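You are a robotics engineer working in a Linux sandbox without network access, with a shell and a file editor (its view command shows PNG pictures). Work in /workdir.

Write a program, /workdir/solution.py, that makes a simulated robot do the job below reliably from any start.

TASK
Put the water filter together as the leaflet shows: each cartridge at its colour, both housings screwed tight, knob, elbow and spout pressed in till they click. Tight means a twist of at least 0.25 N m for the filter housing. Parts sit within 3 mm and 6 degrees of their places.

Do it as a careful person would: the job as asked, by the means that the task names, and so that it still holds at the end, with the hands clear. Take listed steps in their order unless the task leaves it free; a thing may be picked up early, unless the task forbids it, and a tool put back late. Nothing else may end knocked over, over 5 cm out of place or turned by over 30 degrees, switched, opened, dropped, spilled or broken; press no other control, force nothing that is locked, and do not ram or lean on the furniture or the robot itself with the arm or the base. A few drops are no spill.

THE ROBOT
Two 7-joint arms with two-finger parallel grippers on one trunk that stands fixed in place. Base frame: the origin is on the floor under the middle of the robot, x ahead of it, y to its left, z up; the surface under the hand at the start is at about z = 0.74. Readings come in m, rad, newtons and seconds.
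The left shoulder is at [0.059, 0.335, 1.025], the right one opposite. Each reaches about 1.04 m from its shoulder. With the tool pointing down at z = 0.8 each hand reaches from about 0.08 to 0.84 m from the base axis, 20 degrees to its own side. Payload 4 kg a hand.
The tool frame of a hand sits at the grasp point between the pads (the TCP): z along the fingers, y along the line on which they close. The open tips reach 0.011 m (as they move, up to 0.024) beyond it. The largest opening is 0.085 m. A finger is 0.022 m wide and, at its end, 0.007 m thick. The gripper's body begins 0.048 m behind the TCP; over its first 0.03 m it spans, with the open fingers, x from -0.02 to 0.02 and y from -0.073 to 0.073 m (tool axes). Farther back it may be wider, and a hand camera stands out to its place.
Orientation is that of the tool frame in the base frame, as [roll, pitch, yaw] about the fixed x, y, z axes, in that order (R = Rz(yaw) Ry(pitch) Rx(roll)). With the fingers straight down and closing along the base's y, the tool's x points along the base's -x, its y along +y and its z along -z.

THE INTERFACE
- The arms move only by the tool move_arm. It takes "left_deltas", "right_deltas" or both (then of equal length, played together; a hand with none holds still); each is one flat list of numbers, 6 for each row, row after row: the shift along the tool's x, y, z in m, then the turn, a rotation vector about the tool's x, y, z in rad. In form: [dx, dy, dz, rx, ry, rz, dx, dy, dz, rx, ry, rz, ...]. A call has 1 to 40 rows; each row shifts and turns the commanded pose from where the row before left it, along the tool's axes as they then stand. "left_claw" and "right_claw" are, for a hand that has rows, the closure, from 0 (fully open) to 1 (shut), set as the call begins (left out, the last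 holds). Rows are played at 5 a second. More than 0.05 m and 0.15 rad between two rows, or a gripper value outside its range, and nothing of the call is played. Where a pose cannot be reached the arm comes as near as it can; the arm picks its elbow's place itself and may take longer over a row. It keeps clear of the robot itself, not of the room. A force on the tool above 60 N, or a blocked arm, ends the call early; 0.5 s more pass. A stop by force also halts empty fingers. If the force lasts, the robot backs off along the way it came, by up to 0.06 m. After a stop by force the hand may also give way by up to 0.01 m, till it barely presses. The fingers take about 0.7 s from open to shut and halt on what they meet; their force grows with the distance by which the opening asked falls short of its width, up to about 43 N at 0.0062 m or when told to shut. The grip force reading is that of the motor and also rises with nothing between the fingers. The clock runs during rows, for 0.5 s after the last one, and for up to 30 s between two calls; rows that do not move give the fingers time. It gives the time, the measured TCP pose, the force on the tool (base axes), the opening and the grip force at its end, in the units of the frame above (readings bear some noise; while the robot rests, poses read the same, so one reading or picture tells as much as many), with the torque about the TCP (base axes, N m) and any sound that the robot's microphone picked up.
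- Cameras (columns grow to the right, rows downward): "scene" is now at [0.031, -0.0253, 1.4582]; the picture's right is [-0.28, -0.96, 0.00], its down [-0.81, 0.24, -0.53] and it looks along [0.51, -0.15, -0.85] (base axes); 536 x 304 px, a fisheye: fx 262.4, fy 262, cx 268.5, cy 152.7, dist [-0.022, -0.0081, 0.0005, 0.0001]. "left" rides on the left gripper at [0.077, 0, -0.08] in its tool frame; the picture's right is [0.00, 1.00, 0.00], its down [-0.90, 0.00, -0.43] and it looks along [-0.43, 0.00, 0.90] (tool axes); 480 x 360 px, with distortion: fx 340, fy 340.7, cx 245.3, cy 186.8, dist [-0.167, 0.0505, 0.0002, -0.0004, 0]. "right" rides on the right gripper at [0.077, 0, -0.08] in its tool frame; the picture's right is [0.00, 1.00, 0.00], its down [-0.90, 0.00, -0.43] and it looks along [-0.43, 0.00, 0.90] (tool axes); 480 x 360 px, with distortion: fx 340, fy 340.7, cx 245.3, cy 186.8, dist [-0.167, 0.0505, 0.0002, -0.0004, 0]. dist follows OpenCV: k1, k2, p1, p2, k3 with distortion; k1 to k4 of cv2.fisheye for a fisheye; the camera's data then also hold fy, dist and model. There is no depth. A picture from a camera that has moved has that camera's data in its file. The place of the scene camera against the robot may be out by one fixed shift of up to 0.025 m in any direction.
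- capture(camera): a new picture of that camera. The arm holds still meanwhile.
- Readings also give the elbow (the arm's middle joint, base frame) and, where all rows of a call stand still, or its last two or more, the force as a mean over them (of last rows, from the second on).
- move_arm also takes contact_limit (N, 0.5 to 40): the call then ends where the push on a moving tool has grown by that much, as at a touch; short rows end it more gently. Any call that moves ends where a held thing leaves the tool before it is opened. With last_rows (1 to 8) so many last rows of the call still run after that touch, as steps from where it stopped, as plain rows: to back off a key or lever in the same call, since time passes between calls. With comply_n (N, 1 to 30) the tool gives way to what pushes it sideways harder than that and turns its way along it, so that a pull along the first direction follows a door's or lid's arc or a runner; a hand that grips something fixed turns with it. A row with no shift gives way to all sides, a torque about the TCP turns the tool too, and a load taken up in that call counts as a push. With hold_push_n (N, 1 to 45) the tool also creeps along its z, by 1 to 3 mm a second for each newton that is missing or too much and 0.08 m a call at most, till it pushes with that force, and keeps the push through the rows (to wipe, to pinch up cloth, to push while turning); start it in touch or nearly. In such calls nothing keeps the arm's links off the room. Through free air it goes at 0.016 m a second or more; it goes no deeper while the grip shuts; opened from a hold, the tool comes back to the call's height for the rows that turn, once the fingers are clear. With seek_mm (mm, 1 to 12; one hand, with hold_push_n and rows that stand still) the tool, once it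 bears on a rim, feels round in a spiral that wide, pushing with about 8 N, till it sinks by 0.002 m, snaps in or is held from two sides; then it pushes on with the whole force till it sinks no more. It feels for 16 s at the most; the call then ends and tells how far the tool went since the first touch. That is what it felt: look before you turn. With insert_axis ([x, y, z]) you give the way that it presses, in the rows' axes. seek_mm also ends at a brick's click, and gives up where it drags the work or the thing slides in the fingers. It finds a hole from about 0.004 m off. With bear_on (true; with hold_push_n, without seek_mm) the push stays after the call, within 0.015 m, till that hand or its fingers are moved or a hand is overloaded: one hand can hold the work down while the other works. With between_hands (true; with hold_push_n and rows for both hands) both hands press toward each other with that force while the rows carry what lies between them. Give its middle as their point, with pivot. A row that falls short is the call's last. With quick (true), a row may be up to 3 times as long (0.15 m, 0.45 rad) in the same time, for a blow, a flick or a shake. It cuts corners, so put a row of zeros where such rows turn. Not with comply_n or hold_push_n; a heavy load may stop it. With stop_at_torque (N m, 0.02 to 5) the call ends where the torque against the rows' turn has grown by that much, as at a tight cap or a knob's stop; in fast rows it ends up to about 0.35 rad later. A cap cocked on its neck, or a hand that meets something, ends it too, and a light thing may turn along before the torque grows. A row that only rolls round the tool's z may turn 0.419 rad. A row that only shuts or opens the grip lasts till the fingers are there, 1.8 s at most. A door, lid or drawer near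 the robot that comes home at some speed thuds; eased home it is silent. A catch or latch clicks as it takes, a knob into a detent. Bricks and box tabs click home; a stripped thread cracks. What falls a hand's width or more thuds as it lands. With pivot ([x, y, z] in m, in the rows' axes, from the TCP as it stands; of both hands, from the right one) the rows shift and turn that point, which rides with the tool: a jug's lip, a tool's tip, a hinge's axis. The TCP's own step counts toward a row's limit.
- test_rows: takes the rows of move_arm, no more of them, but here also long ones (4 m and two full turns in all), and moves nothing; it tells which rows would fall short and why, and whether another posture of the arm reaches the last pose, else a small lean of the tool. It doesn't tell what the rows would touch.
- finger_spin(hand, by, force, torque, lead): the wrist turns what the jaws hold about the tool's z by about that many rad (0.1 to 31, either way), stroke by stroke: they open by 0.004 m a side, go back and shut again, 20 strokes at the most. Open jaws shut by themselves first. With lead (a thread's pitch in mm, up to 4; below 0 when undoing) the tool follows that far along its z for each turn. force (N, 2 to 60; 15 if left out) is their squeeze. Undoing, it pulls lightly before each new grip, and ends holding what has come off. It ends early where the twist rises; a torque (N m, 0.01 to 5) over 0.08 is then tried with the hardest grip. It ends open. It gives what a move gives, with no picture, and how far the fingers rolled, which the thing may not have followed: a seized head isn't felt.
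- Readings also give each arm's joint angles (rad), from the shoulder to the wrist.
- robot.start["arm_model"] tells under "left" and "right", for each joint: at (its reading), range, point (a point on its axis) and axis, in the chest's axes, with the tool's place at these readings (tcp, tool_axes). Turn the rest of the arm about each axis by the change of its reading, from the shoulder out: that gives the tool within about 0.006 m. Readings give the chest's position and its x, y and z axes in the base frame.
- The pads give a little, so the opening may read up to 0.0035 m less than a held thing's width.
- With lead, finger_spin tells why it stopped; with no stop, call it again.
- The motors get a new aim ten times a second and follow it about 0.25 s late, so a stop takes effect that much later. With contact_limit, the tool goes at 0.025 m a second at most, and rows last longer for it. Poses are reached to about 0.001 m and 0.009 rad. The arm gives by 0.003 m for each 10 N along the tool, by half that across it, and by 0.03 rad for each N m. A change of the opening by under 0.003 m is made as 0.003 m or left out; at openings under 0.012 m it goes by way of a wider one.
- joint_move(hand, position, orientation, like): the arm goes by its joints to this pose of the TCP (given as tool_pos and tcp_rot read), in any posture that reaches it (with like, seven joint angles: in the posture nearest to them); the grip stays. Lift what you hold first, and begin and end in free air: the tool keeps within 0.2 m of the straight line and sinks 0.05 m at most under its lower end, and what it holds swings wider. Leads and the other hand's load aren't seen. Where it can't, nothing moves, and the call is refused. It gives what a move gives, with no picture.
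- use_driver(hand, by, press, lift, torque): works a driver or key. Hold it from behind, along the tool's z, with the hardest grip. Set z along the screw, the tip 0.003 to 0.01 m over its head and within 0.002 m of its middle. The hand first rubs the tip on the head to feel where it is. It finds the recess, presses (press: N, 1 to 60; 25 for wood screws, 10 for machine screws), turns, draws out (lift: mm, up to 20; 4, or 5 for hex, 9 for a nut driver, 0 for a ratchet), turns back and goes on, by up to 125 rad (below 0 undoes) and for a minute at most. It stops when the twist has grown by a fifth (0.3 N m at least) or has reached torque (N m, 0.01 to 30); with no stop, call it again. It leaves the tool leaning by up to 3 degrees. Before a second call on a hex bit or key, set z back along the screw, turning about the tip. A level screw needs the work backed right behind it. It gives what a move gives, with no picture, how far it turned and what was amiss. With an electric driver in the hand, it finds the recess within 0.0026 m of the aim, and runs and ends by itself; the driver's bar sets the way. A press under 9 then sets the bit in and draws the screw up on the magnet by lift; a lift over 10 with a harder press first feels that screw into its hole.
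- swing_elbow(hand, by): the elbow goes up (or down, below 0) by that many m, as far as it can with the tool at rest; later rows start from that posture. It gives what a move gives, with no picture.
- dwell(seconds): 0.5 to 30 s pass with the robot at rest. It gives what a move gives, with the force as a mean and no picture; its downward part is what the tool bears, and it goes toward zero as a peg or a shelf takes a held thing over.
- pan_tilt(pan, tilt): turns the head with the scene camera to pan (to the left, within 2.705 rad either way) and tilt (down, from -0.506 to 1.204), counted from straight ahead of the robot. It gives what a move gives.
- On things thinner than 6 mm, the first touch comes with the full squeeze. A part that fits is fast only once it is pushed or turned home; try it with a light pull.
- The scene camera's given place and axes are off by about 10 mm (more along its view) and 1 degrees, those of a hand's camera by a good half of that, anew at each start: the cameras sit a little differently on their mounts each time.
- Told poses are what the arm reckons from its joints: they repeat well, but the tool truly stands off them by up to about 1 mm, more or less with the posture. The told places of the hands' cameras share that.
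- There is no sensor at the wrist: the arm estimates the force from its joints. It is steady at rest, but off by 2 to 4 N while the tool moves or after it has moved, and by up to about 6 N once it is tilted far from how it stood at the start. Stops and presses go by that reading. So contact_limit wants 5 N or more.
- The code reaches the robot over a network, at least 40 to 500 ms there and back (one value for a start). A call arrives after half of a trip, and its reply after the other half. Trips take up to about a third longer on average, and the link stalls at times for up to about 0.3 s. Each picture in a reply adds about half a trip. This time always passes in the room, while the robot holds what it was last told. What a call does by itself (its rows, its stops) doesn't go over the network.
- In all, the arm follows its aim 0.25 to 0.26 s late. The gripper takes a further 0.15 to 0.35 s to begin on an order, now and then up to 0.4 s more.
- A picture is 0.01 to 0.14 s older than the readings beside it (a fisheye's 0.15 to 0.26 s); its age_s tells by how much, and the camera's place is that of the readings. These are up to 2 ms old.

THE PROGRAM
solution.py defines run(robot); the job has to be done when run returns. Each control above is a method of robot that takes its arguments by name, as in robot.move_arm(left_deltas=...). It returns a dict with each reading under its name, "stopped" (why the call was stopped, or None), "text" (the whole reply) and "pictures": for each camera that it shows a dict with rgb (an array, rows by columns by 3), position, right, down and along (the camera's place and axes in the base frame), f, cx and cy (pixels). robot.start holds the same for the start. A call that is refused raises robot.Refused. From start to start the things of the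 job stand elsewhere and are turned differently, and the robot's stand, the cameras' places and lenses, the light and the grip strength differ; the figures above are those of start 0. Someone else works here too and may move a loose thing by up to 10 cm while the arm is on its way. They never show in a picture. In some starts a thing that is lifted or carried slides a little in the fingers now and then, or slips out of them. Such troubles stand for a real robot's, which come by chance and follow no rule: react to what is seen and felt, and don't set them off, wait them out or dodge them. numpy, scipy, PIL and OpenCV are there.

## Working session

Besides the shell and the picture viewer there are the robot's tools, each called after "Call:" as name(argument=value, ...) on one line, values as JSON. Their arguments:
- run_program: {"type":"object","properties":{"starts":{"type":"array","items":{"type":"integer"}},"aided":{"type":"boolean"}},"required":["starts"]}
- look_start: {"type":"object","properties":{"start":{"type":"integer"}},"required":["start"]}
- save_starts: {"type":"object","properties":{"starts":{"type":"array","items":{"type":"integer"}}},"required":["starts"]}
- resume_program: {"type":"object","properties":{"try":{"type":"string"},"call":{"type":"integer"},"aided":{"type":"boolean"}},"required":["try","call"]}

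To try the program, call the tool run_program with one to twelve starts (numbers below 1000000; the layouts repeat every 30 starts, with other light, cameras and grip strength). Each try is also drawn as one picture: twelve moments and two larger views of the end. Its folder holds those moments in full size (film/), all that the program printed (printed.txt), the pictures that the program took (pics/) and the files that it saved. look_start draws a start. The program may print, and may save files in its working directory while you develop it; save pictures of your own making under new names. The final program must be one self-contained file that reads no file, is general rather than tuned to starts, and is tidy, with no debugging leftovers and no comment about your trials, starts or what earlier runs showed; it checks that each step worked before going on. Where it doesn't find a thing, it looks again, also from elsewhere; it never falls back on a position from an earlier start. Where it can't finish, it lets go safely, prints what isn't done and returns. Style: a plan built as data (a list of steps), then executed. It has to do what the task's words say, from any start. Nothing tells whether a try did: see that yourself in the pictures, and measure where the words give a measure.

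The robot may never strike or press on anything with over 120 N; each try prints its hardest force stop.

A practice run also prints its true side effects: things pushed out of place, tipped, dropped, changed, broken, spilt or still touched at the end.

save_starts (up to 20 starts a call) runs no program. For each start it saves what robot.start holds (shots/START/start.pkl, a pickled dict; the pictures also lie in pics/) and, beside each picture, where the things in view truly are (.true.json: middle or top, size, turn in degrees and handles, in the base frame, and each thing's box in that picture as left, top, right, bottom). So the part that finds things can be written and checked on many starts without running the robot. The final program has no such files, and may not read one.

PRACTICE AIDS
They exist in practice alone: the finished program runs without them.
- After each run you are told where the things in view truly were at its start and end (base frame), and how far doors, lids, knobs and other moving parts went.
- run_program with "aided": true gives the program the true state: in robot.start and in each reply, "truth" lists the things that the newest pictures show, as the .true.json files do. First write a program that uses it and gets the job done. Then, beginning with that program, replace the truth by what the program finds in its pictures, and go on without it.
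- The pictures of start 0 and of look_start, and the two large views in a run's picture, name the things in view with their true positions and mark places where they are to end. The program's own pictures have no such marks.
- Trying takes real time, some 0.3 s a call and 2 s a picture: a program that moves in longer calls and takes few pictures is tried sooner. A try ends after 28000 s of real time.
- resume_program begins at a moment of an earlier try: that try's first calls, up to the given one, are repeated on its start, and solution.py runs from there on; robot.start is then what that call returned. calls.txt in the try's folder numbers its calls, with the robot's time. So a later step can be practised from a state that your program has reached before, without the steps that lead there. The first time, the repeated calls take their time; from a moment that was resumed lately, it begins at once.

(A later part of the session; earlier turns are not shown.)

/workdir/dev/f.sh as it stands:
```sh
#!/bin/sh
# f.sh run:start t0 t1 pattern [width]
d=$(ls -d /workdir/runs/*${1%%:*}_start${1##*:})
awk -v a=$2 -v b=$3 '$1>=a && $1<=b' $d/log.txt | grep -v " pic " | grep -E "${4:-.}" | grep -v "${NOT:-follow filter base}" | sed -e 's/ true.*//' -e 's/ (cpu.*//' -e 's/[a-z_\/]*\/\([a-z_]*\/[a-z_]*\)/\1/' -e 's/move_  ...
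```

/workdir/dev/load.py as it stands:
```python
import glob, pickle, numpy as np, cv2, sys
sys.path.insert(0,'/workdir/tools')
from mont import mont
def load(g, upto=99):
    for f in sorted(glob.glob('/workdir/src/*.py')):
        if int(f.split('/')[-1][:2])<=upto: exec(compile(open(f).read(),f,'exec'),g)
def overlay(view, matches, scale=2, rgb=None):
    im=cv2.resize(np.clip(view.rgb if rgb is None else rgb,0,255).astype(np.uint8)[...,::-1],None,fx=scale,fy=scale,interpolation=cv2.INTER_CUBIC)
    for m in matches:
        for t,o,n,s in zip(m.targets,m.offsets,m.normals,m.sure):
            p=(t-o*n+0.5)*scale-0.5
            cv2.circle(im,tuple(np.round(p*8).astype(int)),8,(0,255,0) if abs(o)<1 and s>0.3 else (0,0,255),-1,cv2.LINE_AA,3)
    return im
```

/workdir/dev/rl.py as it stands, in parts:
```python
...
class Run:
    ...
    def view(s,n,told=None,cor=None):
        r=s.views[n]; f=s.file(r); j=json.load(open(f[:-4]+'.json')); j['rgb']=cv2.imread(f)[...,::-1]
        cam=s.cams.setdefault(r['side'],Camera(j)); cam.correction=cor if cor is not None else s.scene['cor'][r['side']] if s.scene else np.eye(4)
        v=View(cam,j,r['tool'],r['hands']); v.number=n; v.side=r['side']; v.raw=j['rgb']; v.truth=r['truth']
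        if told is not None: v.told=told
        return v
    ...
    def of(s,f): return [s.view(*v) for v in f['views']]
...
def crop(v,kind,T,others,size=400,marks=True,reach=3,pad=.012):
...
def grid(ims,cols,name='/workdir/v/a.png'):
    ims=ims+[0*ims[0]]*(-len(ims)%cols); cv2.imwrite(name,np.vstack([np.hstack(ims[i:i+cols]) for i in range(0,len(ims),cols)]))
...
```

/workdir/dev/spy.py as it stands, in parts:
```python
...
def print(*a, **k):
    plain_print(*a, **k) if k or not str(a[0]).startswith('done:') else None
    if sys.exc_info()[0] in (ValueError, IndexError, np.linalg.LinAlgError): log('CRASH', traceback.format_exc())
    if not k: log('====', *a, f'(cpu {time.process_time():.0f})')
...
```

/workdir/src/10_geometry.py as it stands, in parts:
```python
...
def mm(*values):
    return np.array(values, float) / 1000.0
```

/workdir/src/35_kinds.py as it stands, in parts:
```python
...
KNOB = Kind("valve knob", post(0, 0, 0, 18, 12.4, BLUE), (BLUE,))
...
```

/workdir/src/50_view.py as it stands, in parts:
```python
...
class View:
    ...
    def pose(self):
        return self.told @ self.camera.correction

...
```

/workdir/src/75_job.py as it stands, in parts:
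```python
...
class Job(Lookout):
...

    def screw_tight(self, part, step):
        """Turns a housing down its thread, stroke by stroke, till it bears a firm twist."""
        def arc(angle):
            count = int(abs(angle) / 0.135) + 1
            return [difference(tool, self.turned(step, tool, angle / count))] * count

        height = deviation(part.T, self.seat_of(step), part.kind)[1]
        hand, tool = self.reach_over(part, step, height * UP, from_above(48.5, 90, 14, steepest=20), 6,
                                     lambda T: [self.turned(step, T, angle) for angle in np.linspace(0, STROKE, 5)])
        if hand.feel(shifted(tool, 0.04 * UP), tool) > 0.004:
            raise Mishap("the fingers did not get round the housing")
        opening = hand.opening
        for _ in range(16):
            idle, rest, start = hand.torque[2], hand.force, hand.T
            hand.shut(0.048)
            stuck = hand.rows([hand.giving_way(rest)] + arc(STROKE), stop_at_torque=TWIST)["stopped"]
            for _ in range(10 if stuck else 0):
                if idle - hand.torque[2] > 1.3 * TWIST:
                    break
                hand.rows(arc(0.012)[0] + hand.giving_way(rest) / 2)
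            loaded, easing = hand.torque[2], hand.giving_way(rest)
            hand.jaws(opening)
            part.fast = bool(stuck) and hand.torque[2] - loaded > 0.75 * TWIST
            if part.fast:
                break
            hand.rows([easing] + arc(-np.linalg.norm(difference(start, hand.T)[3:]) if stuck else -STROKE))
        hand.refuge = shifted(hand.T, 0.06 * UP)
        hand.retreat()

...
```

```bash
cd /workdir/dev; export OMP_NUM_THREADS=1 OPENBLAS_NUM_THREADS=1; M=s/x/x/ ./f.sh 019:207 1075 1125 "screw" 150 | sed -e 's/screw_tight//' | cut -c1-130; echo; for s in 184 186 194 199 207; do M=s/x/x/ ./f.sh 019:$s 0 3000 "screw|done: housing" 200 | grep -B5 "done: housing" | grep -v "slide\|--" | sed -e 's/screw_tight//' -e 's/| p[^|]*//' | cut -c1-100; done
```

```text
1075.6 # 454  R 1 | p 44.0 10.4 153.8 | F 0.6 0.2 -2.2 | M -0.10 -0.31 0.56 | w 48.4 g45 
1076.4 # 455  R 1 | p 44.0 10.4 153.8 | F 0.3 -0.2 -2.2 | M -0.06 -0.33 0.66 | w 48.4 g45 
1077.2 # 456  R 1 | p 44.0 10.4 153.8 | F -1.9 -2.5 -1.3 | M -0.02 -0.32 0.73 | w 48.4 g44 
1078.0 # 457  R 1 | p 44.0 10.4 153.8 | F -1.6 -2.1 -1.1 | M -0.13 -0.32 0.77 | w 48.4 g44 
1078.7 # 458  R 1 | p 44.0 10.4 153.8 | F -2.3 -2.8 -0.9 | M -0.05 -0.39 0.77 | w 48.4 g45 
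1080.0 # 459 /jaws R 1 right_claw=0.29 | p 43.0 11.0 153.8 | F -0.8 -1.4 -1.4 | M 0.17 -0.24 0.05 | w 60.5 g0 
1081.2 # 460  R 3 | p 44.2 10.9 153.8 | F -1.5 -1.5 -0.6 | M 0.14 -0.33 0.06 | w 60.5 g0 
1082.9 # 461 /shut R 1 right_claw=1 | p 43.8 10.8 153.4 | F 0.0 0.2 -1.8 | M -0.22 -0.08 0.08 | w 48.7 g46 
1084.0 # 462  R 17 ST | p 42.6 11.1 153.6 | F 0.0 0.0 -1.1 | M 0.23 -0.23 -0.39 | w 48.4 g44 STOP 3
1084.8 # 463  R 1 | p 42.6 11.1 153.6 | F 0.8 0.3 -1.0 | M 0.30 -0.27 -0.01 | w 48.4 g44 
1085.6 # 464  R 1 | p 42.6 11.1 153.6 | F 1.2 0.2 -1.0 | M 0.28 -0.24 0.24 | w 48.4 g44 
1086.4 # 465  R 1 | p 42.6 11.1 153.6 | F 1.5 0.3 -0.9 | M 0.22 -0.23 0.43 | w 48.4 g44 
1087.2 # 466  R 1 | p 42.7 11.1 153.6 | F -0.7 -0.7 -0.6 | M 0.25 -0.33 0.39 | w 48.4 g44 
1088.0 # 467  R 1 | p 42.7 11.1 153.6 | F 0.3 -1.1 -0.9 | M 0.25 -0.18 0.44 | w 48.4 g44 
1088.8 # 468  R 1 | p 42.7 11.1 153.6 | F 0.0 -0.3 -1.1 | M 0.12 -0.25 0.51 | w 48.4 g44 
1089.5 # 469  R 1 | p 42.6 11.1 153.6 | F 1.1 -0.2 -1.4 | M 0.13 -0.14 0.55 | w 48.4 g44 
1090.3 # 470  R 1 | p 42.7 11.2 153.6 | F -1.4 -1.3 -0.8 | M 0.27 -0.06 0.57 | w 48.4 g44 
1091.1 # 471  R 1 | p 42.9 11.1 153.5 | F -1.3 -1.7 -0.9 | M 0.32 0.09 0.64 | w 48.4 g44 
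1091.9 # 472  R 1 | p 43.1 11.1 153.5 | F -2.1 -0.3 -0.1 | M 0.17 -0.02 0.61 | w 48.4 g43 
1093.1 # 473 /jaws R 1 right_claw=0.29 | p 42.8 11.6 153.7 | F -0.9 -0.4 -1.0 | M 0.18 -0.28 0.09 | w 60.5 g0 
1094.1 # 474  R 2 | p 42.9 11.4 153.6 | F -0.6 -1.0 -1.2 | M 0.38 -0.14 0.03 | w 60.5 g0 
1096.0 # 475 /shut R 1 right_claw=1 | p 42.9 11.0 153.9 | F -2.2 -1.7 -1.8 | M 0.45 -0.02 0.02 | w 48.7 g46 
1097.1 # 476  R 17 ST | p 42.7 11.1 154.0 | F -1.2 0.2 -0.2 | M 0.08 -0.04 -0.41 | w 48.7 g45 STOP 3
1097.9 # 477  R 1 | p 42.7 11.1 154.0 | F -0.1 -0.2 -0.1 | M 0.20 0.06 0 | w 48.7 g46 
1098.7 # 478  R 1 | p 42.7 11.1 154.0 | F 0.7 -0.4 -0.3 | M 0.16 0.07 0.22 | w 48.7 g46 
1099.5 # 479  R 1 | p 42.7 11.1 154.0 | F 1.1 -0.5 -0.1 | M 0.16 0.05 0.46 | w 48.7 g45 
1100.2 # 480  R 1 | p 42.7 11.1 154.0 | F 0.6 -1.7 -1.0 | M 0.34 -0.13 0.62 | w 48.7 g46 
1101.0 # 481  R 1 | p 42.7 11.1 154.0 | F 1.4 -1.1 -0.7 | M 0.28 -0.04 0.65 | w 48.7 g45 
1101.8 # 482  R 1 | p 42.5 11.2 154.0 | F 2.5 -2.1 -0.6 | M 0.51 0.13 0.66 | w 48.4 g45 
1102.8 # 483  R 1 | p 42.4 11.3 153.9 | F -1.1 -1.3 -0.4 | M 0.37 0.12 0.51 | w 48.4 g46 
1103.6 # 484  R 1 | p 42.7 11.2 154.0 | F -0.1 0.2 -0.7 | M 0.07 0.07 0.44 | w 48.4 g44 
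1104.3 # 485  R 1 | p 42.9 11.2 154.0 | F 0.8 -0.1 -0.9 | M 0.09 0.14 0.46 | w 48.4 g44 
1105.1 # 486  R 1 | p 43.1 10.9 154.0 | F -0.5 -2.8 -0.3 | M 0.16 0.16 0.58 | w 48.0 g44 
1106.3 # 487 /jaws R 1 right_claw=0.29 | p 42.1 11.3 154.1 | F 0.3 -0.9 -1.3 | M 0.27 0.08 -0.02 | w 60.1 g0 
1107.5 # 488  R 3 | p 42.5 11.5 153.2 | F -0.2 -0.2 -1.9 | M 0.18 -0.17 0 | w 60.1 g0 
1109.2 # 489 /shut R 1 right_claw=1 | p 42.7 11.0 154.5 | F -2.7 -0.1 1.0 | M -0.02 -0.07 -0.05 | w 48.7 g47 
1110.3 # 490  R 17 ST | p 42.9 11.0 154.5 | F -2.3 -0.8 -0.2 | M 0.07 -0.34 -0.48 | w 48.7 g46 STOP 3
1111.1 # 491  R 1 | p 42.9 11.0 154.5 | F -1.4 -1.2 -0.2 | M 0.19 -0.28 0.01 | w 48.7 g47 
1111.9 # 492  R 1 | p 42.9 11.0 154.5 | F -0.6 -1.2 -0.3 | M 0.15 -0.28 0.32 | w 48.7 g46 
1112.7 # 493  R 1 | p 42.9 11.0 154.5 | F 0.0 -1.2 -0.2 | M 0.11 -0.27 0.54 | w 48.7 g46 
1113.4 # 494  R 1 | p 42.9 11.0 154.5 | F -0.5 -0.6 -0.1 | M 0.03 -0.36 0.65 | w 48.7 g46 
1114.2 # 495  R 1 | p 42.9 11.0 154.5 | F 0.8 -0.3 -0.9 | M 0 -0.22 0.70 | w 48.7 g45 
1115.0 # 496  R 1 | p 43.0 11.0 154.5 | F 0.6 -0.5 -0.6 | M -0.05 -0.20 0.68 | w 48.7 g46 
1115.8 # 497  R 1 | p 43.3 10.9 154.5 | F 0.4 -1.3 -0.3 | M 0 -0.17 0.67 | w 48.7 g45 
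1116.6 # 498  R 1 | p 43.6 10.8 154.5 | F 1.3 -0.9 -0.7 | M -0.03 -0.03 0.66 | w 48.7 g45 
1117.4 # 499  R 1 | p 43.7 10.7 154.5 | F 0.7 -2.5 0.1 | M -0.02 0.16 0.65 | w 48.4 g45 
1118.2 # 500  R 1 | p 43.3 10.9 154.5 | F 1.5 -0.7 0.1 | M -0.10 0.06 0.50 | w 48.4 g45 
1119.3 # 501 /jaws R 1 right_claw=0.29 | p 43.3 10.8 154.5 | F -0.1 0.0 -1.0 | M -0.03 -0.13 -0.07 | w 60.5 g0 
1120.5 # 502  R 3 | p 43.2 10.9 153.8 | F -0.1 0.0 -0.7 | M 0.01 -0.14 0.14 | w 60.5 g0 
1122.2 # 503 /shut R 1 right_claw=1 | p 43.2 10.6 154.8 | F -2.7 -0.2 0.0 | M 0.04 -0.15 0.13 | w 48.7 g46 
1123.3 # 504  R 17 ST | p 43.2 10.5 154.7 | F -3.1 1.2 -1.9 | M -0.07 -0.45 -0.41 | w 48.7 g46 STOP 3
1124.1 # 505  R 1 | p 43.2 10.5 154.7 | F -2.2 0.9 -2.0 | M 0.05 -0.34 -0.02 | w 48.7 g45 
1124.9 # 506  R 1 | p 43.2 10.5 154.7 | F -1.2 0.1 -2.1 | M 0.16 -0.34 0.42 | w 48.7 g45 

1211.6 # 686  R 4 | F -1.1 0.0 1.0 | M 0.02 -0.07 0.20 | w 60.8 g0 
1213.5 # 687 /shut R 1 right_claw=1 | F -1.1 0.6 1.3 | M -0.39 -0.12 0.23 | w 48.8 g56 
1214.5 # 688  R 17 ST | F -1.2 0.1 0.9 | M 0.08 0.03 -0.87 | w 48.8 g56 STOP 3
1215.7 # 689 /jaws R 1 right_claw=0.29 | F -0.5 0.5 0.9 | M -0.07 0.11 0.06 | w 60.8 g0 
1223.6 ==== done: housing screwed over the pleated cartridge
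1454.2 # 789  R 18 | F -1.0 -0.8 -0.5 | M 0.02 0.04 0.19 | w 60.1 g0 
1456.0 # 790 /shut R 1 right_claw=1 | F -1.5 1.1 0.2 | M 0.45 -0.17 -0.15 | w 48.8 g56 
1457.1 # 791  R 17 ST | F -0.4 4.2 -0.5 | M -0.37 0 -0.48 | w 48.8 g56 STOP 3
1458.2 # 792 /jaws R 1 right_claw=0.29 | F -1.3 0.3 -0.1 | M -0.12 -0.04 0 | w 60.8 g0 
1467.2 ==== done: housing screwed over the resin cartridge
 708.3 # 305  L 3 | F -0.1 1.4 0.9 | M -0.14 0.14 0.10 | w 60.0 g0 
 710.2 # 306 /shut L 1 left_claw=1 | F -0.4 1.5 0.8 | M -0.16 -0.03 -0.04 | w 48.9 g43 
 711.4 # 307  L 17 ST | F 2.0 0.6 -1.1 | M -0.01 0.14 -0.63 | w 48.9 g44 STOP 3
 712.6 # 308 /jaws L 1 left_claw=0.29 | F 0.8 0.5 0.3 | M -0.04 0.09 0.06 | w 60.9 g0 
 721.0 ==== done: housing screwed over the pleated cartridge
 953.9 # 412  L 3 | F 0.8 -0.2 1.2 | M 0.05 0.14 0.08 | w 60.3 g0 
 955.6 # 413 /shut L 1 left_claw=1 | F 2.0 -0.7 0.6 | M 0.45 0.60 -0.25 | w 48.0 g43 
 956.7 # 414  L 17 ST | F 1.4 1.7 1.5 | M -0.53 -0.01 -0.79 | w 47.7 g43 STOP 3
 958.0 # 415 /jaws L 1 left_claw=0.29 | F 0.4 -0.2 2.6 | M 0.13 0.02 -0.10 | w 60.9 g0 
 969.9 ==== done: housing screwed over the resin cartridge
 899.5 # 376  R 3 | F 1.3 -0.4 1.7 | M -0.11 0.31 0.02 | w 60.4 g0 
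 901.6 # 377 /shut R 1 right_claw=1 | F 4.2 -1.2 1.7 | M 0.18 0.00 0.20 | w 48.0 g56 
 902.8 # 378  R 17 ST | F 2.6 0.9 2.7 | M 0.18 0.34 -1.03 | w 47.6 g56 STOP 3
 904.1 # 379 /jaws R 1 right_claw=0.29 | F 1.5 0.5 2.2 | M -0.25 0.37 0.01 | w 60.8 g0 
 912.0 ==== done: housing screwed over the pleated cartridge
1178.2 # 498  L 2 | F 1.0 -2.1 0.7 | M 0.33 0.29 0.07 | w 60.8 g0 
1180.2 # 499 /shut L 1 left_claw=1 | F 1.0 -2.1 2.9 | M 1.00 0.34 0.31 | w 48.0 g56 
1181.5 # 500  L 17 ST | F 1.7 -0.5 2.0 | M 0.06 -0.03 -0.60 | w 47.6 g56 STOP 3
1182.8 # 501 /jaws L 1 left_claw=0.29 | F 0.6 -1.8 2.1 | M 0.10 0.26 0.21 | w 60.8 g0 
1194.9 ==== done: housing screwed over the resin cartridge
 866.9 # 357  R 4 | F 0.0 -0.2 -0.7 | M 0.11 0.02 -0.10 | w 60.1 g0 
 869.1 # 358 /shut R 1 right_claw=1 | F 1.6 3.0 0.5 | M -1.01 0.31 -0.22 | w 48.7 g46 
 870.4 # 359  R 17 ST | F 2.1 3.6 -0.2 | M -0.97 -0.27 -0.84 | w 48.4 g44 STOP 3
 871.9 # 360 /jaws R 1 right_claw=0.29 | F 1.0 1.4 2.4 | M -0.20 0.02 -0.09 | w 60.5 g0 
 877.9 ==== done: housing screwed over the pleated cartridge
1149.2 # 460  L 18 | F -1.2 0.9 1.5 | M -0.07 -0.21 0.07 | w 61.1 g0 
1151.4 # 461 /shut L 1 left_claw=1 | F 0.3 -0.2 2.2 | M -0.55 -0.26 -0.51 | w 47.7 g46 
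1152.8 # 462  L 17 ST | F -1.0 0.7 1.8 | M 0.21 -0.30 -1.25 | w 48.0 g46 STOP 4
1154.3 # 463 /jaws L 1 left_claw=0.29 | F -2.0 -0.1 2.1 | M -0.07 -0.44 0.21 | w 60.8 g0 
1168.2 ==== done: housing screwed over the resin cartridge
 795.5 # 343  L 3 | F -1.6 -0.3 1.8 | M -0.02 -0.10 0.16 | w 60.5 g0 
 797.4 # 344 /shut L 1 left_claw=1 | F -1.4 0.2 1.9 | M -0.11 -0.39 -0.21 | w 48.7 g46 
 798.5 # 345  L 17 ST | F -2.2 0.8 1.8 | M 0.24 -0.02 -0.58 | w 48.7 g46 STOP 3
 799.5 # 346 /jaws L 1 left_claw=0.29 | F -0.8 0.6 1.9 | M -0.19 0.03 0.02 | w 60.8 g0 
 816.9 ==== done: housing screwed over the pleated cartridge
2028.7 # 1393  R 2 | F -0.4 0.1 -1.5 | M 0.06 -0.31 0.22 | w 60.5 g0 
2030.4 # 1394 /shut R 1 right_claw=1 | F -0.3 0.3 -1.4 | M -0.05 -0.21 0.24 | w 48.7 g46 
2031.5 # 1395  R 17 ST | F -0.8 1.4 -1.3 | M -0.08 -0.15 -0.48 | w 48.7 g46 STOP 3
2032.7 # 1396 /jaws R 1 right_claw=0.29 | F 0.7 0.5 -0.6 | M 0.09 0.03 0.12 | w 60.8 g0 
2041.0 ==== done: housing screwed over the resin cartridge
```

```bash
cd /workdir/dev; export OMP_NUM_THREADS=1 OPENBLAS_NUM_THREADS=1
python3 - <<'E'
from rl import *
ims=[]
for d in sorted(glob.glob('../runs/01[6789]_start*')):
    R=Run(d[8:11]+':'+d.split('start')[1]); hits=[]
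    for n,r in R.views.items():
        for t in r['truth'] or []:
            if 'knob' in t['name'] and t['tilt']>40: hits.append((np.linalg.norm(r['told'][:3,3]-t['centre']),n,t))
    if hits:
        print(d[8:],[(n,t['tilt']) for _,n,t in hits][:12])
        for dist,n,t in sorted(hits,key=lambda h:h[0])[:4]:
            try: ims.append(crop(R.view(n),KNOB,pose(p=np.array(t['centre'])-mm(0,0,9)),[],size=200,marks=False))
            except AssertionError: pass
R=Run('019:199')
for f in [f for f in R.follows if 'knob' in f['kind']][:4]: ims+=[crop(v,KNOB,f['out'],[],size=200,marks=False) for v in R.of(f)[-1:]]
grid(ims[:24],8)
E
./f.sh 019:184 1467 1602 "knob|====" 140
```

```text
1467.2 ==== done: housing screwed over the resin cartridge
1486.5 valve knob locate [186] share 1 n 30 moved 0.1 -0.2 -0.6 0.0deg ERR 0.4 0.2 -0.1 tilt 0.0/0
1490.0 valve knob locate [186, 187] share 0.88 n 53 moved 0.0 -0.2 -0.8 0.0deg ERR 0.4 0.1 -1.0 tilt 0.0/0
1496.8 ==== knob clicked onto the valve: the valve knob slipped out of the fingers
1520.1 find valve knob 3 rating 0.62 ERR 0.5 0.4 0.6 tilt 0.0/0
1531.9 valve knob locate [191] share 0.89 n 32 moved 0.1 0.1 -0.5 0.1deg ERR 0.5 0.5 0.1 tilt 0.1/0
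1535.5 valve knob locate [191, 192] share 0.31 n 32 moved -0.1 0.0 -0.4 0.1deg ERR 0.5 0.5 -0.2 tilt 0.3/0
1535.5 valve knob locate [191, 192] share 0.32 n 32 moved -0.1 0.1 -0.5 1.0deg ERR 0.4 0.5 -0.4 tilt 1.0/0
1535.5 ==== knob clicked onto the valve: the valve knob is not where it was
1551.1 find valve knob 3 rating 0.67 ERR 0.3 -0.4 -0.2 tilt 0.0/0
1560.7 valve knob locate [196] share 0.98 n 48 moved -0.9 0.7 0.8 3.5deg ERR -0.5 0.3 0.7 tilt 0.1/0
1564.0 valve knob locate [196, 197] share 0.91 n 106 moved -0.1 0.6 0.6 0.1deg ERR -0.6 0.9 1.3 tilt 0.2/0
1577.2 valve knob mg [198, 199] share 0.57 n 72 moved 1.2 -1.4 -1.4 5.6deg ERR 0.3 0.8 0.4 tilt 5.5/1
1582.0 valve knob mg [200, 201] share 0.63 n 75 moved -0.3 -0.6 0.1 2.0deg ERR -0.1 0.4 -0.2 tilt 2.1/5
1601.6 valve knob inspect [202, 203] share 0.96 n 95 moved -0.4 0.1 -0.4 3.8deg ERR -0.3 0.0 0.3 tilt 3.5/0
1601.6 valve knob inspect [202, 203] share 0.96 n 96 moved -0.2 0.3 0.1 2.6deg ERR -0.3 0.1 0.3 tilt 2.7/0
1601.6 ==== done: knob clicked onto the valve
```

View /workdir/v/a.png

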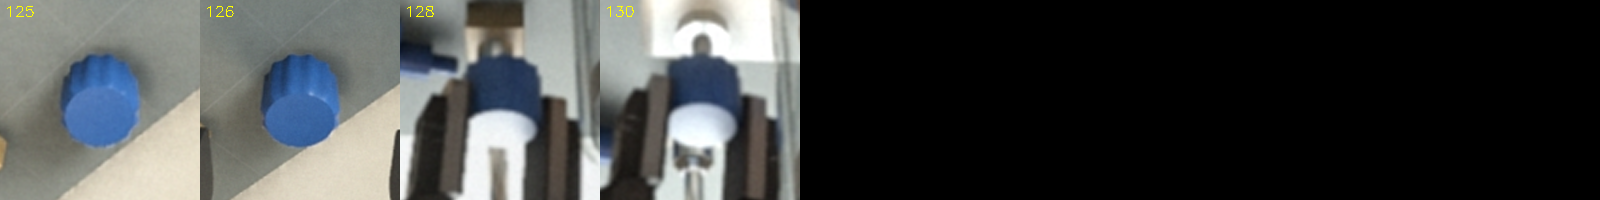

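```bash
cd /workdir/dev; cat ed.py; cat ../src/10_geometry.py | sed -n 1,95p | grep -A3 "^def " | grep -v "^--" | grep -E "^def|\"\"\"" ; cat dry2.py | head -80
```

```text
def sub(f, a, b, n=1):
    import glob
    f = glob.glob(f'/workdir/src/{f}*')[0] if f[0].isdigit() else f
    s = open(f).read(); assert s.count(a) >= 1, (f, a); open(f, 'w').write(s.replace(a, b, n))
def between(f, a, b, new):
    import glob
    f = glob.glob(f'/workdir/src/{f}*')[0] if f[0].isdigit() else f
    s = open(f).read(); i = s.index(a); j = s.index(b, i) if b else len(s); open(f, 'w').write(s[:i] + new + s[j:])
def unit(v):
def rotation(vec):
    """Rotation matrices of rotation vectors, of any leading shape."""
def about(axis, angle):
    """Rotations about one axis, given as 0, 1 or 2."""
def pose(R=None, p=(0.0, 0.0, 0.0)):
def inverse(T):
def apply(T, points):
    """Points (n, 3) carried by a pose or by a stack of poses."""
def place(T, point):
def shifted(T, shift):
    """The pose moved along the base's axes."""
def backed(T, distance):
    """The pose drawn back along its own z."""
def nudged(T, step, centre=(0.0, 0.0, 0.0)):
    """The pose after a shift and a turn (six numbers, own axes) about its own point centre."""
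def difference(A, B, centre=(0.0, 0.0, 0.0)):
    """The step that nudges pose A to pose B."""
def frame(z, x=None):
    """Axes with this z, and with x as near to the given one as may be."""
def angle_between(a, b):
def wrapped(angle):
def spread_out(points, most):
    """The numbers of so many points that lie far from each other."""
def mm(*values):
"""Dry run of the job with stubbed perception."""
import sys, os, pickle, numpy as np
sys.path.insert(0,'/workdir/dev')
from mock import Mock
def one(st):
    os.makedirs(f'/tmp/dry_start{st}',exist_ok=True); os.chdir(f'/tmp/dry_start{st}')
    g={}; exec(compile(open('/workdir/solution.py').read(),'/workdir/solution.py','exec'),g)
    f=pickle.load(open(f'/workdir/data/fit{st%30}.pkl','rb')); S=g['Scene']; left=list(f['parts'])
    def station(s,v): s.base.T,s.board.T=f['B'],f['D']; return True
    def leaflet(s,v): s.leaflet.T=f['L']; return True
    def tray(s,v): s.tray.T=f['Y']
    def find(s,p,v,least,near=None):
        for i,(n,T) in enumerate(left):
            if n==p.kind.name: p.T=T; del left[i]; return True
    S.find_station,S.find_leaflet,S.find_tray,S.find=station,leaflet,tray,find
    g['calibrate']=lambda v,a,b,r:(a,b,1)
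    S.track_base=lambda s,v,p:list(v); S.anchor=lambda s,v,p:None
    def track(s,part,views,spread,axes=None,elsewhere=()):
        n=part.kind.name
        if elsewhere and (n!='filter housing' or part.fast) and (n!='sealing ring' or 'slip_down' in seen):
            part.T=elsewhere[0]
            if n=='centring ring' and 'press_level' not in seen: part.T=g['shifted'](part.T,[0,0,.003])
            if n=='inlet elbow' and 'swivel' not in seen: part.T=g['nudged'](part.T,[0,0,.004,0,0,.1])
        return 1.0
    S.track=track; seen=set()
    H=g['Hand']; shut=H.shut
    def sh(h,w,*a): m.aim=w; shut(h,w,*a); m.aim=0
    H.shut=sh
    class M(Mock):
        aim=0; strokes=0
        def close(s,h,w): return max(w,s.aim)
        def move_arm(s,**k):
            r=Mock.move_arm(s,**k); fr=sys._getframe(); names=[]
            while fr: names.append(fr.f_code.co_name); fr=fr.f_back
            seen.update(names)
            if 'push' in names and ('click_in' in names or g['SPY']['job'].scene.parts.__len__()==1): r['heard']='snap'
            if 'stop_at_torque' in k:
                s.strokes+=1
                if s.strokes%3==0: r['left_ft_torque']=r['right_ft_torque']=[0,0,-.7]; r['stopped']='twist'
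            return r
    m=M(g,st); g['run'](m); print(st,'t',round(m.t),'calls',m.calls,flush=True)
if __name__=='__main__':
    from multiprocessing import Pool
    Pool(2,maxtasksperchild=1).map(one,list(map(int,sys.argv[1:])),1)
```

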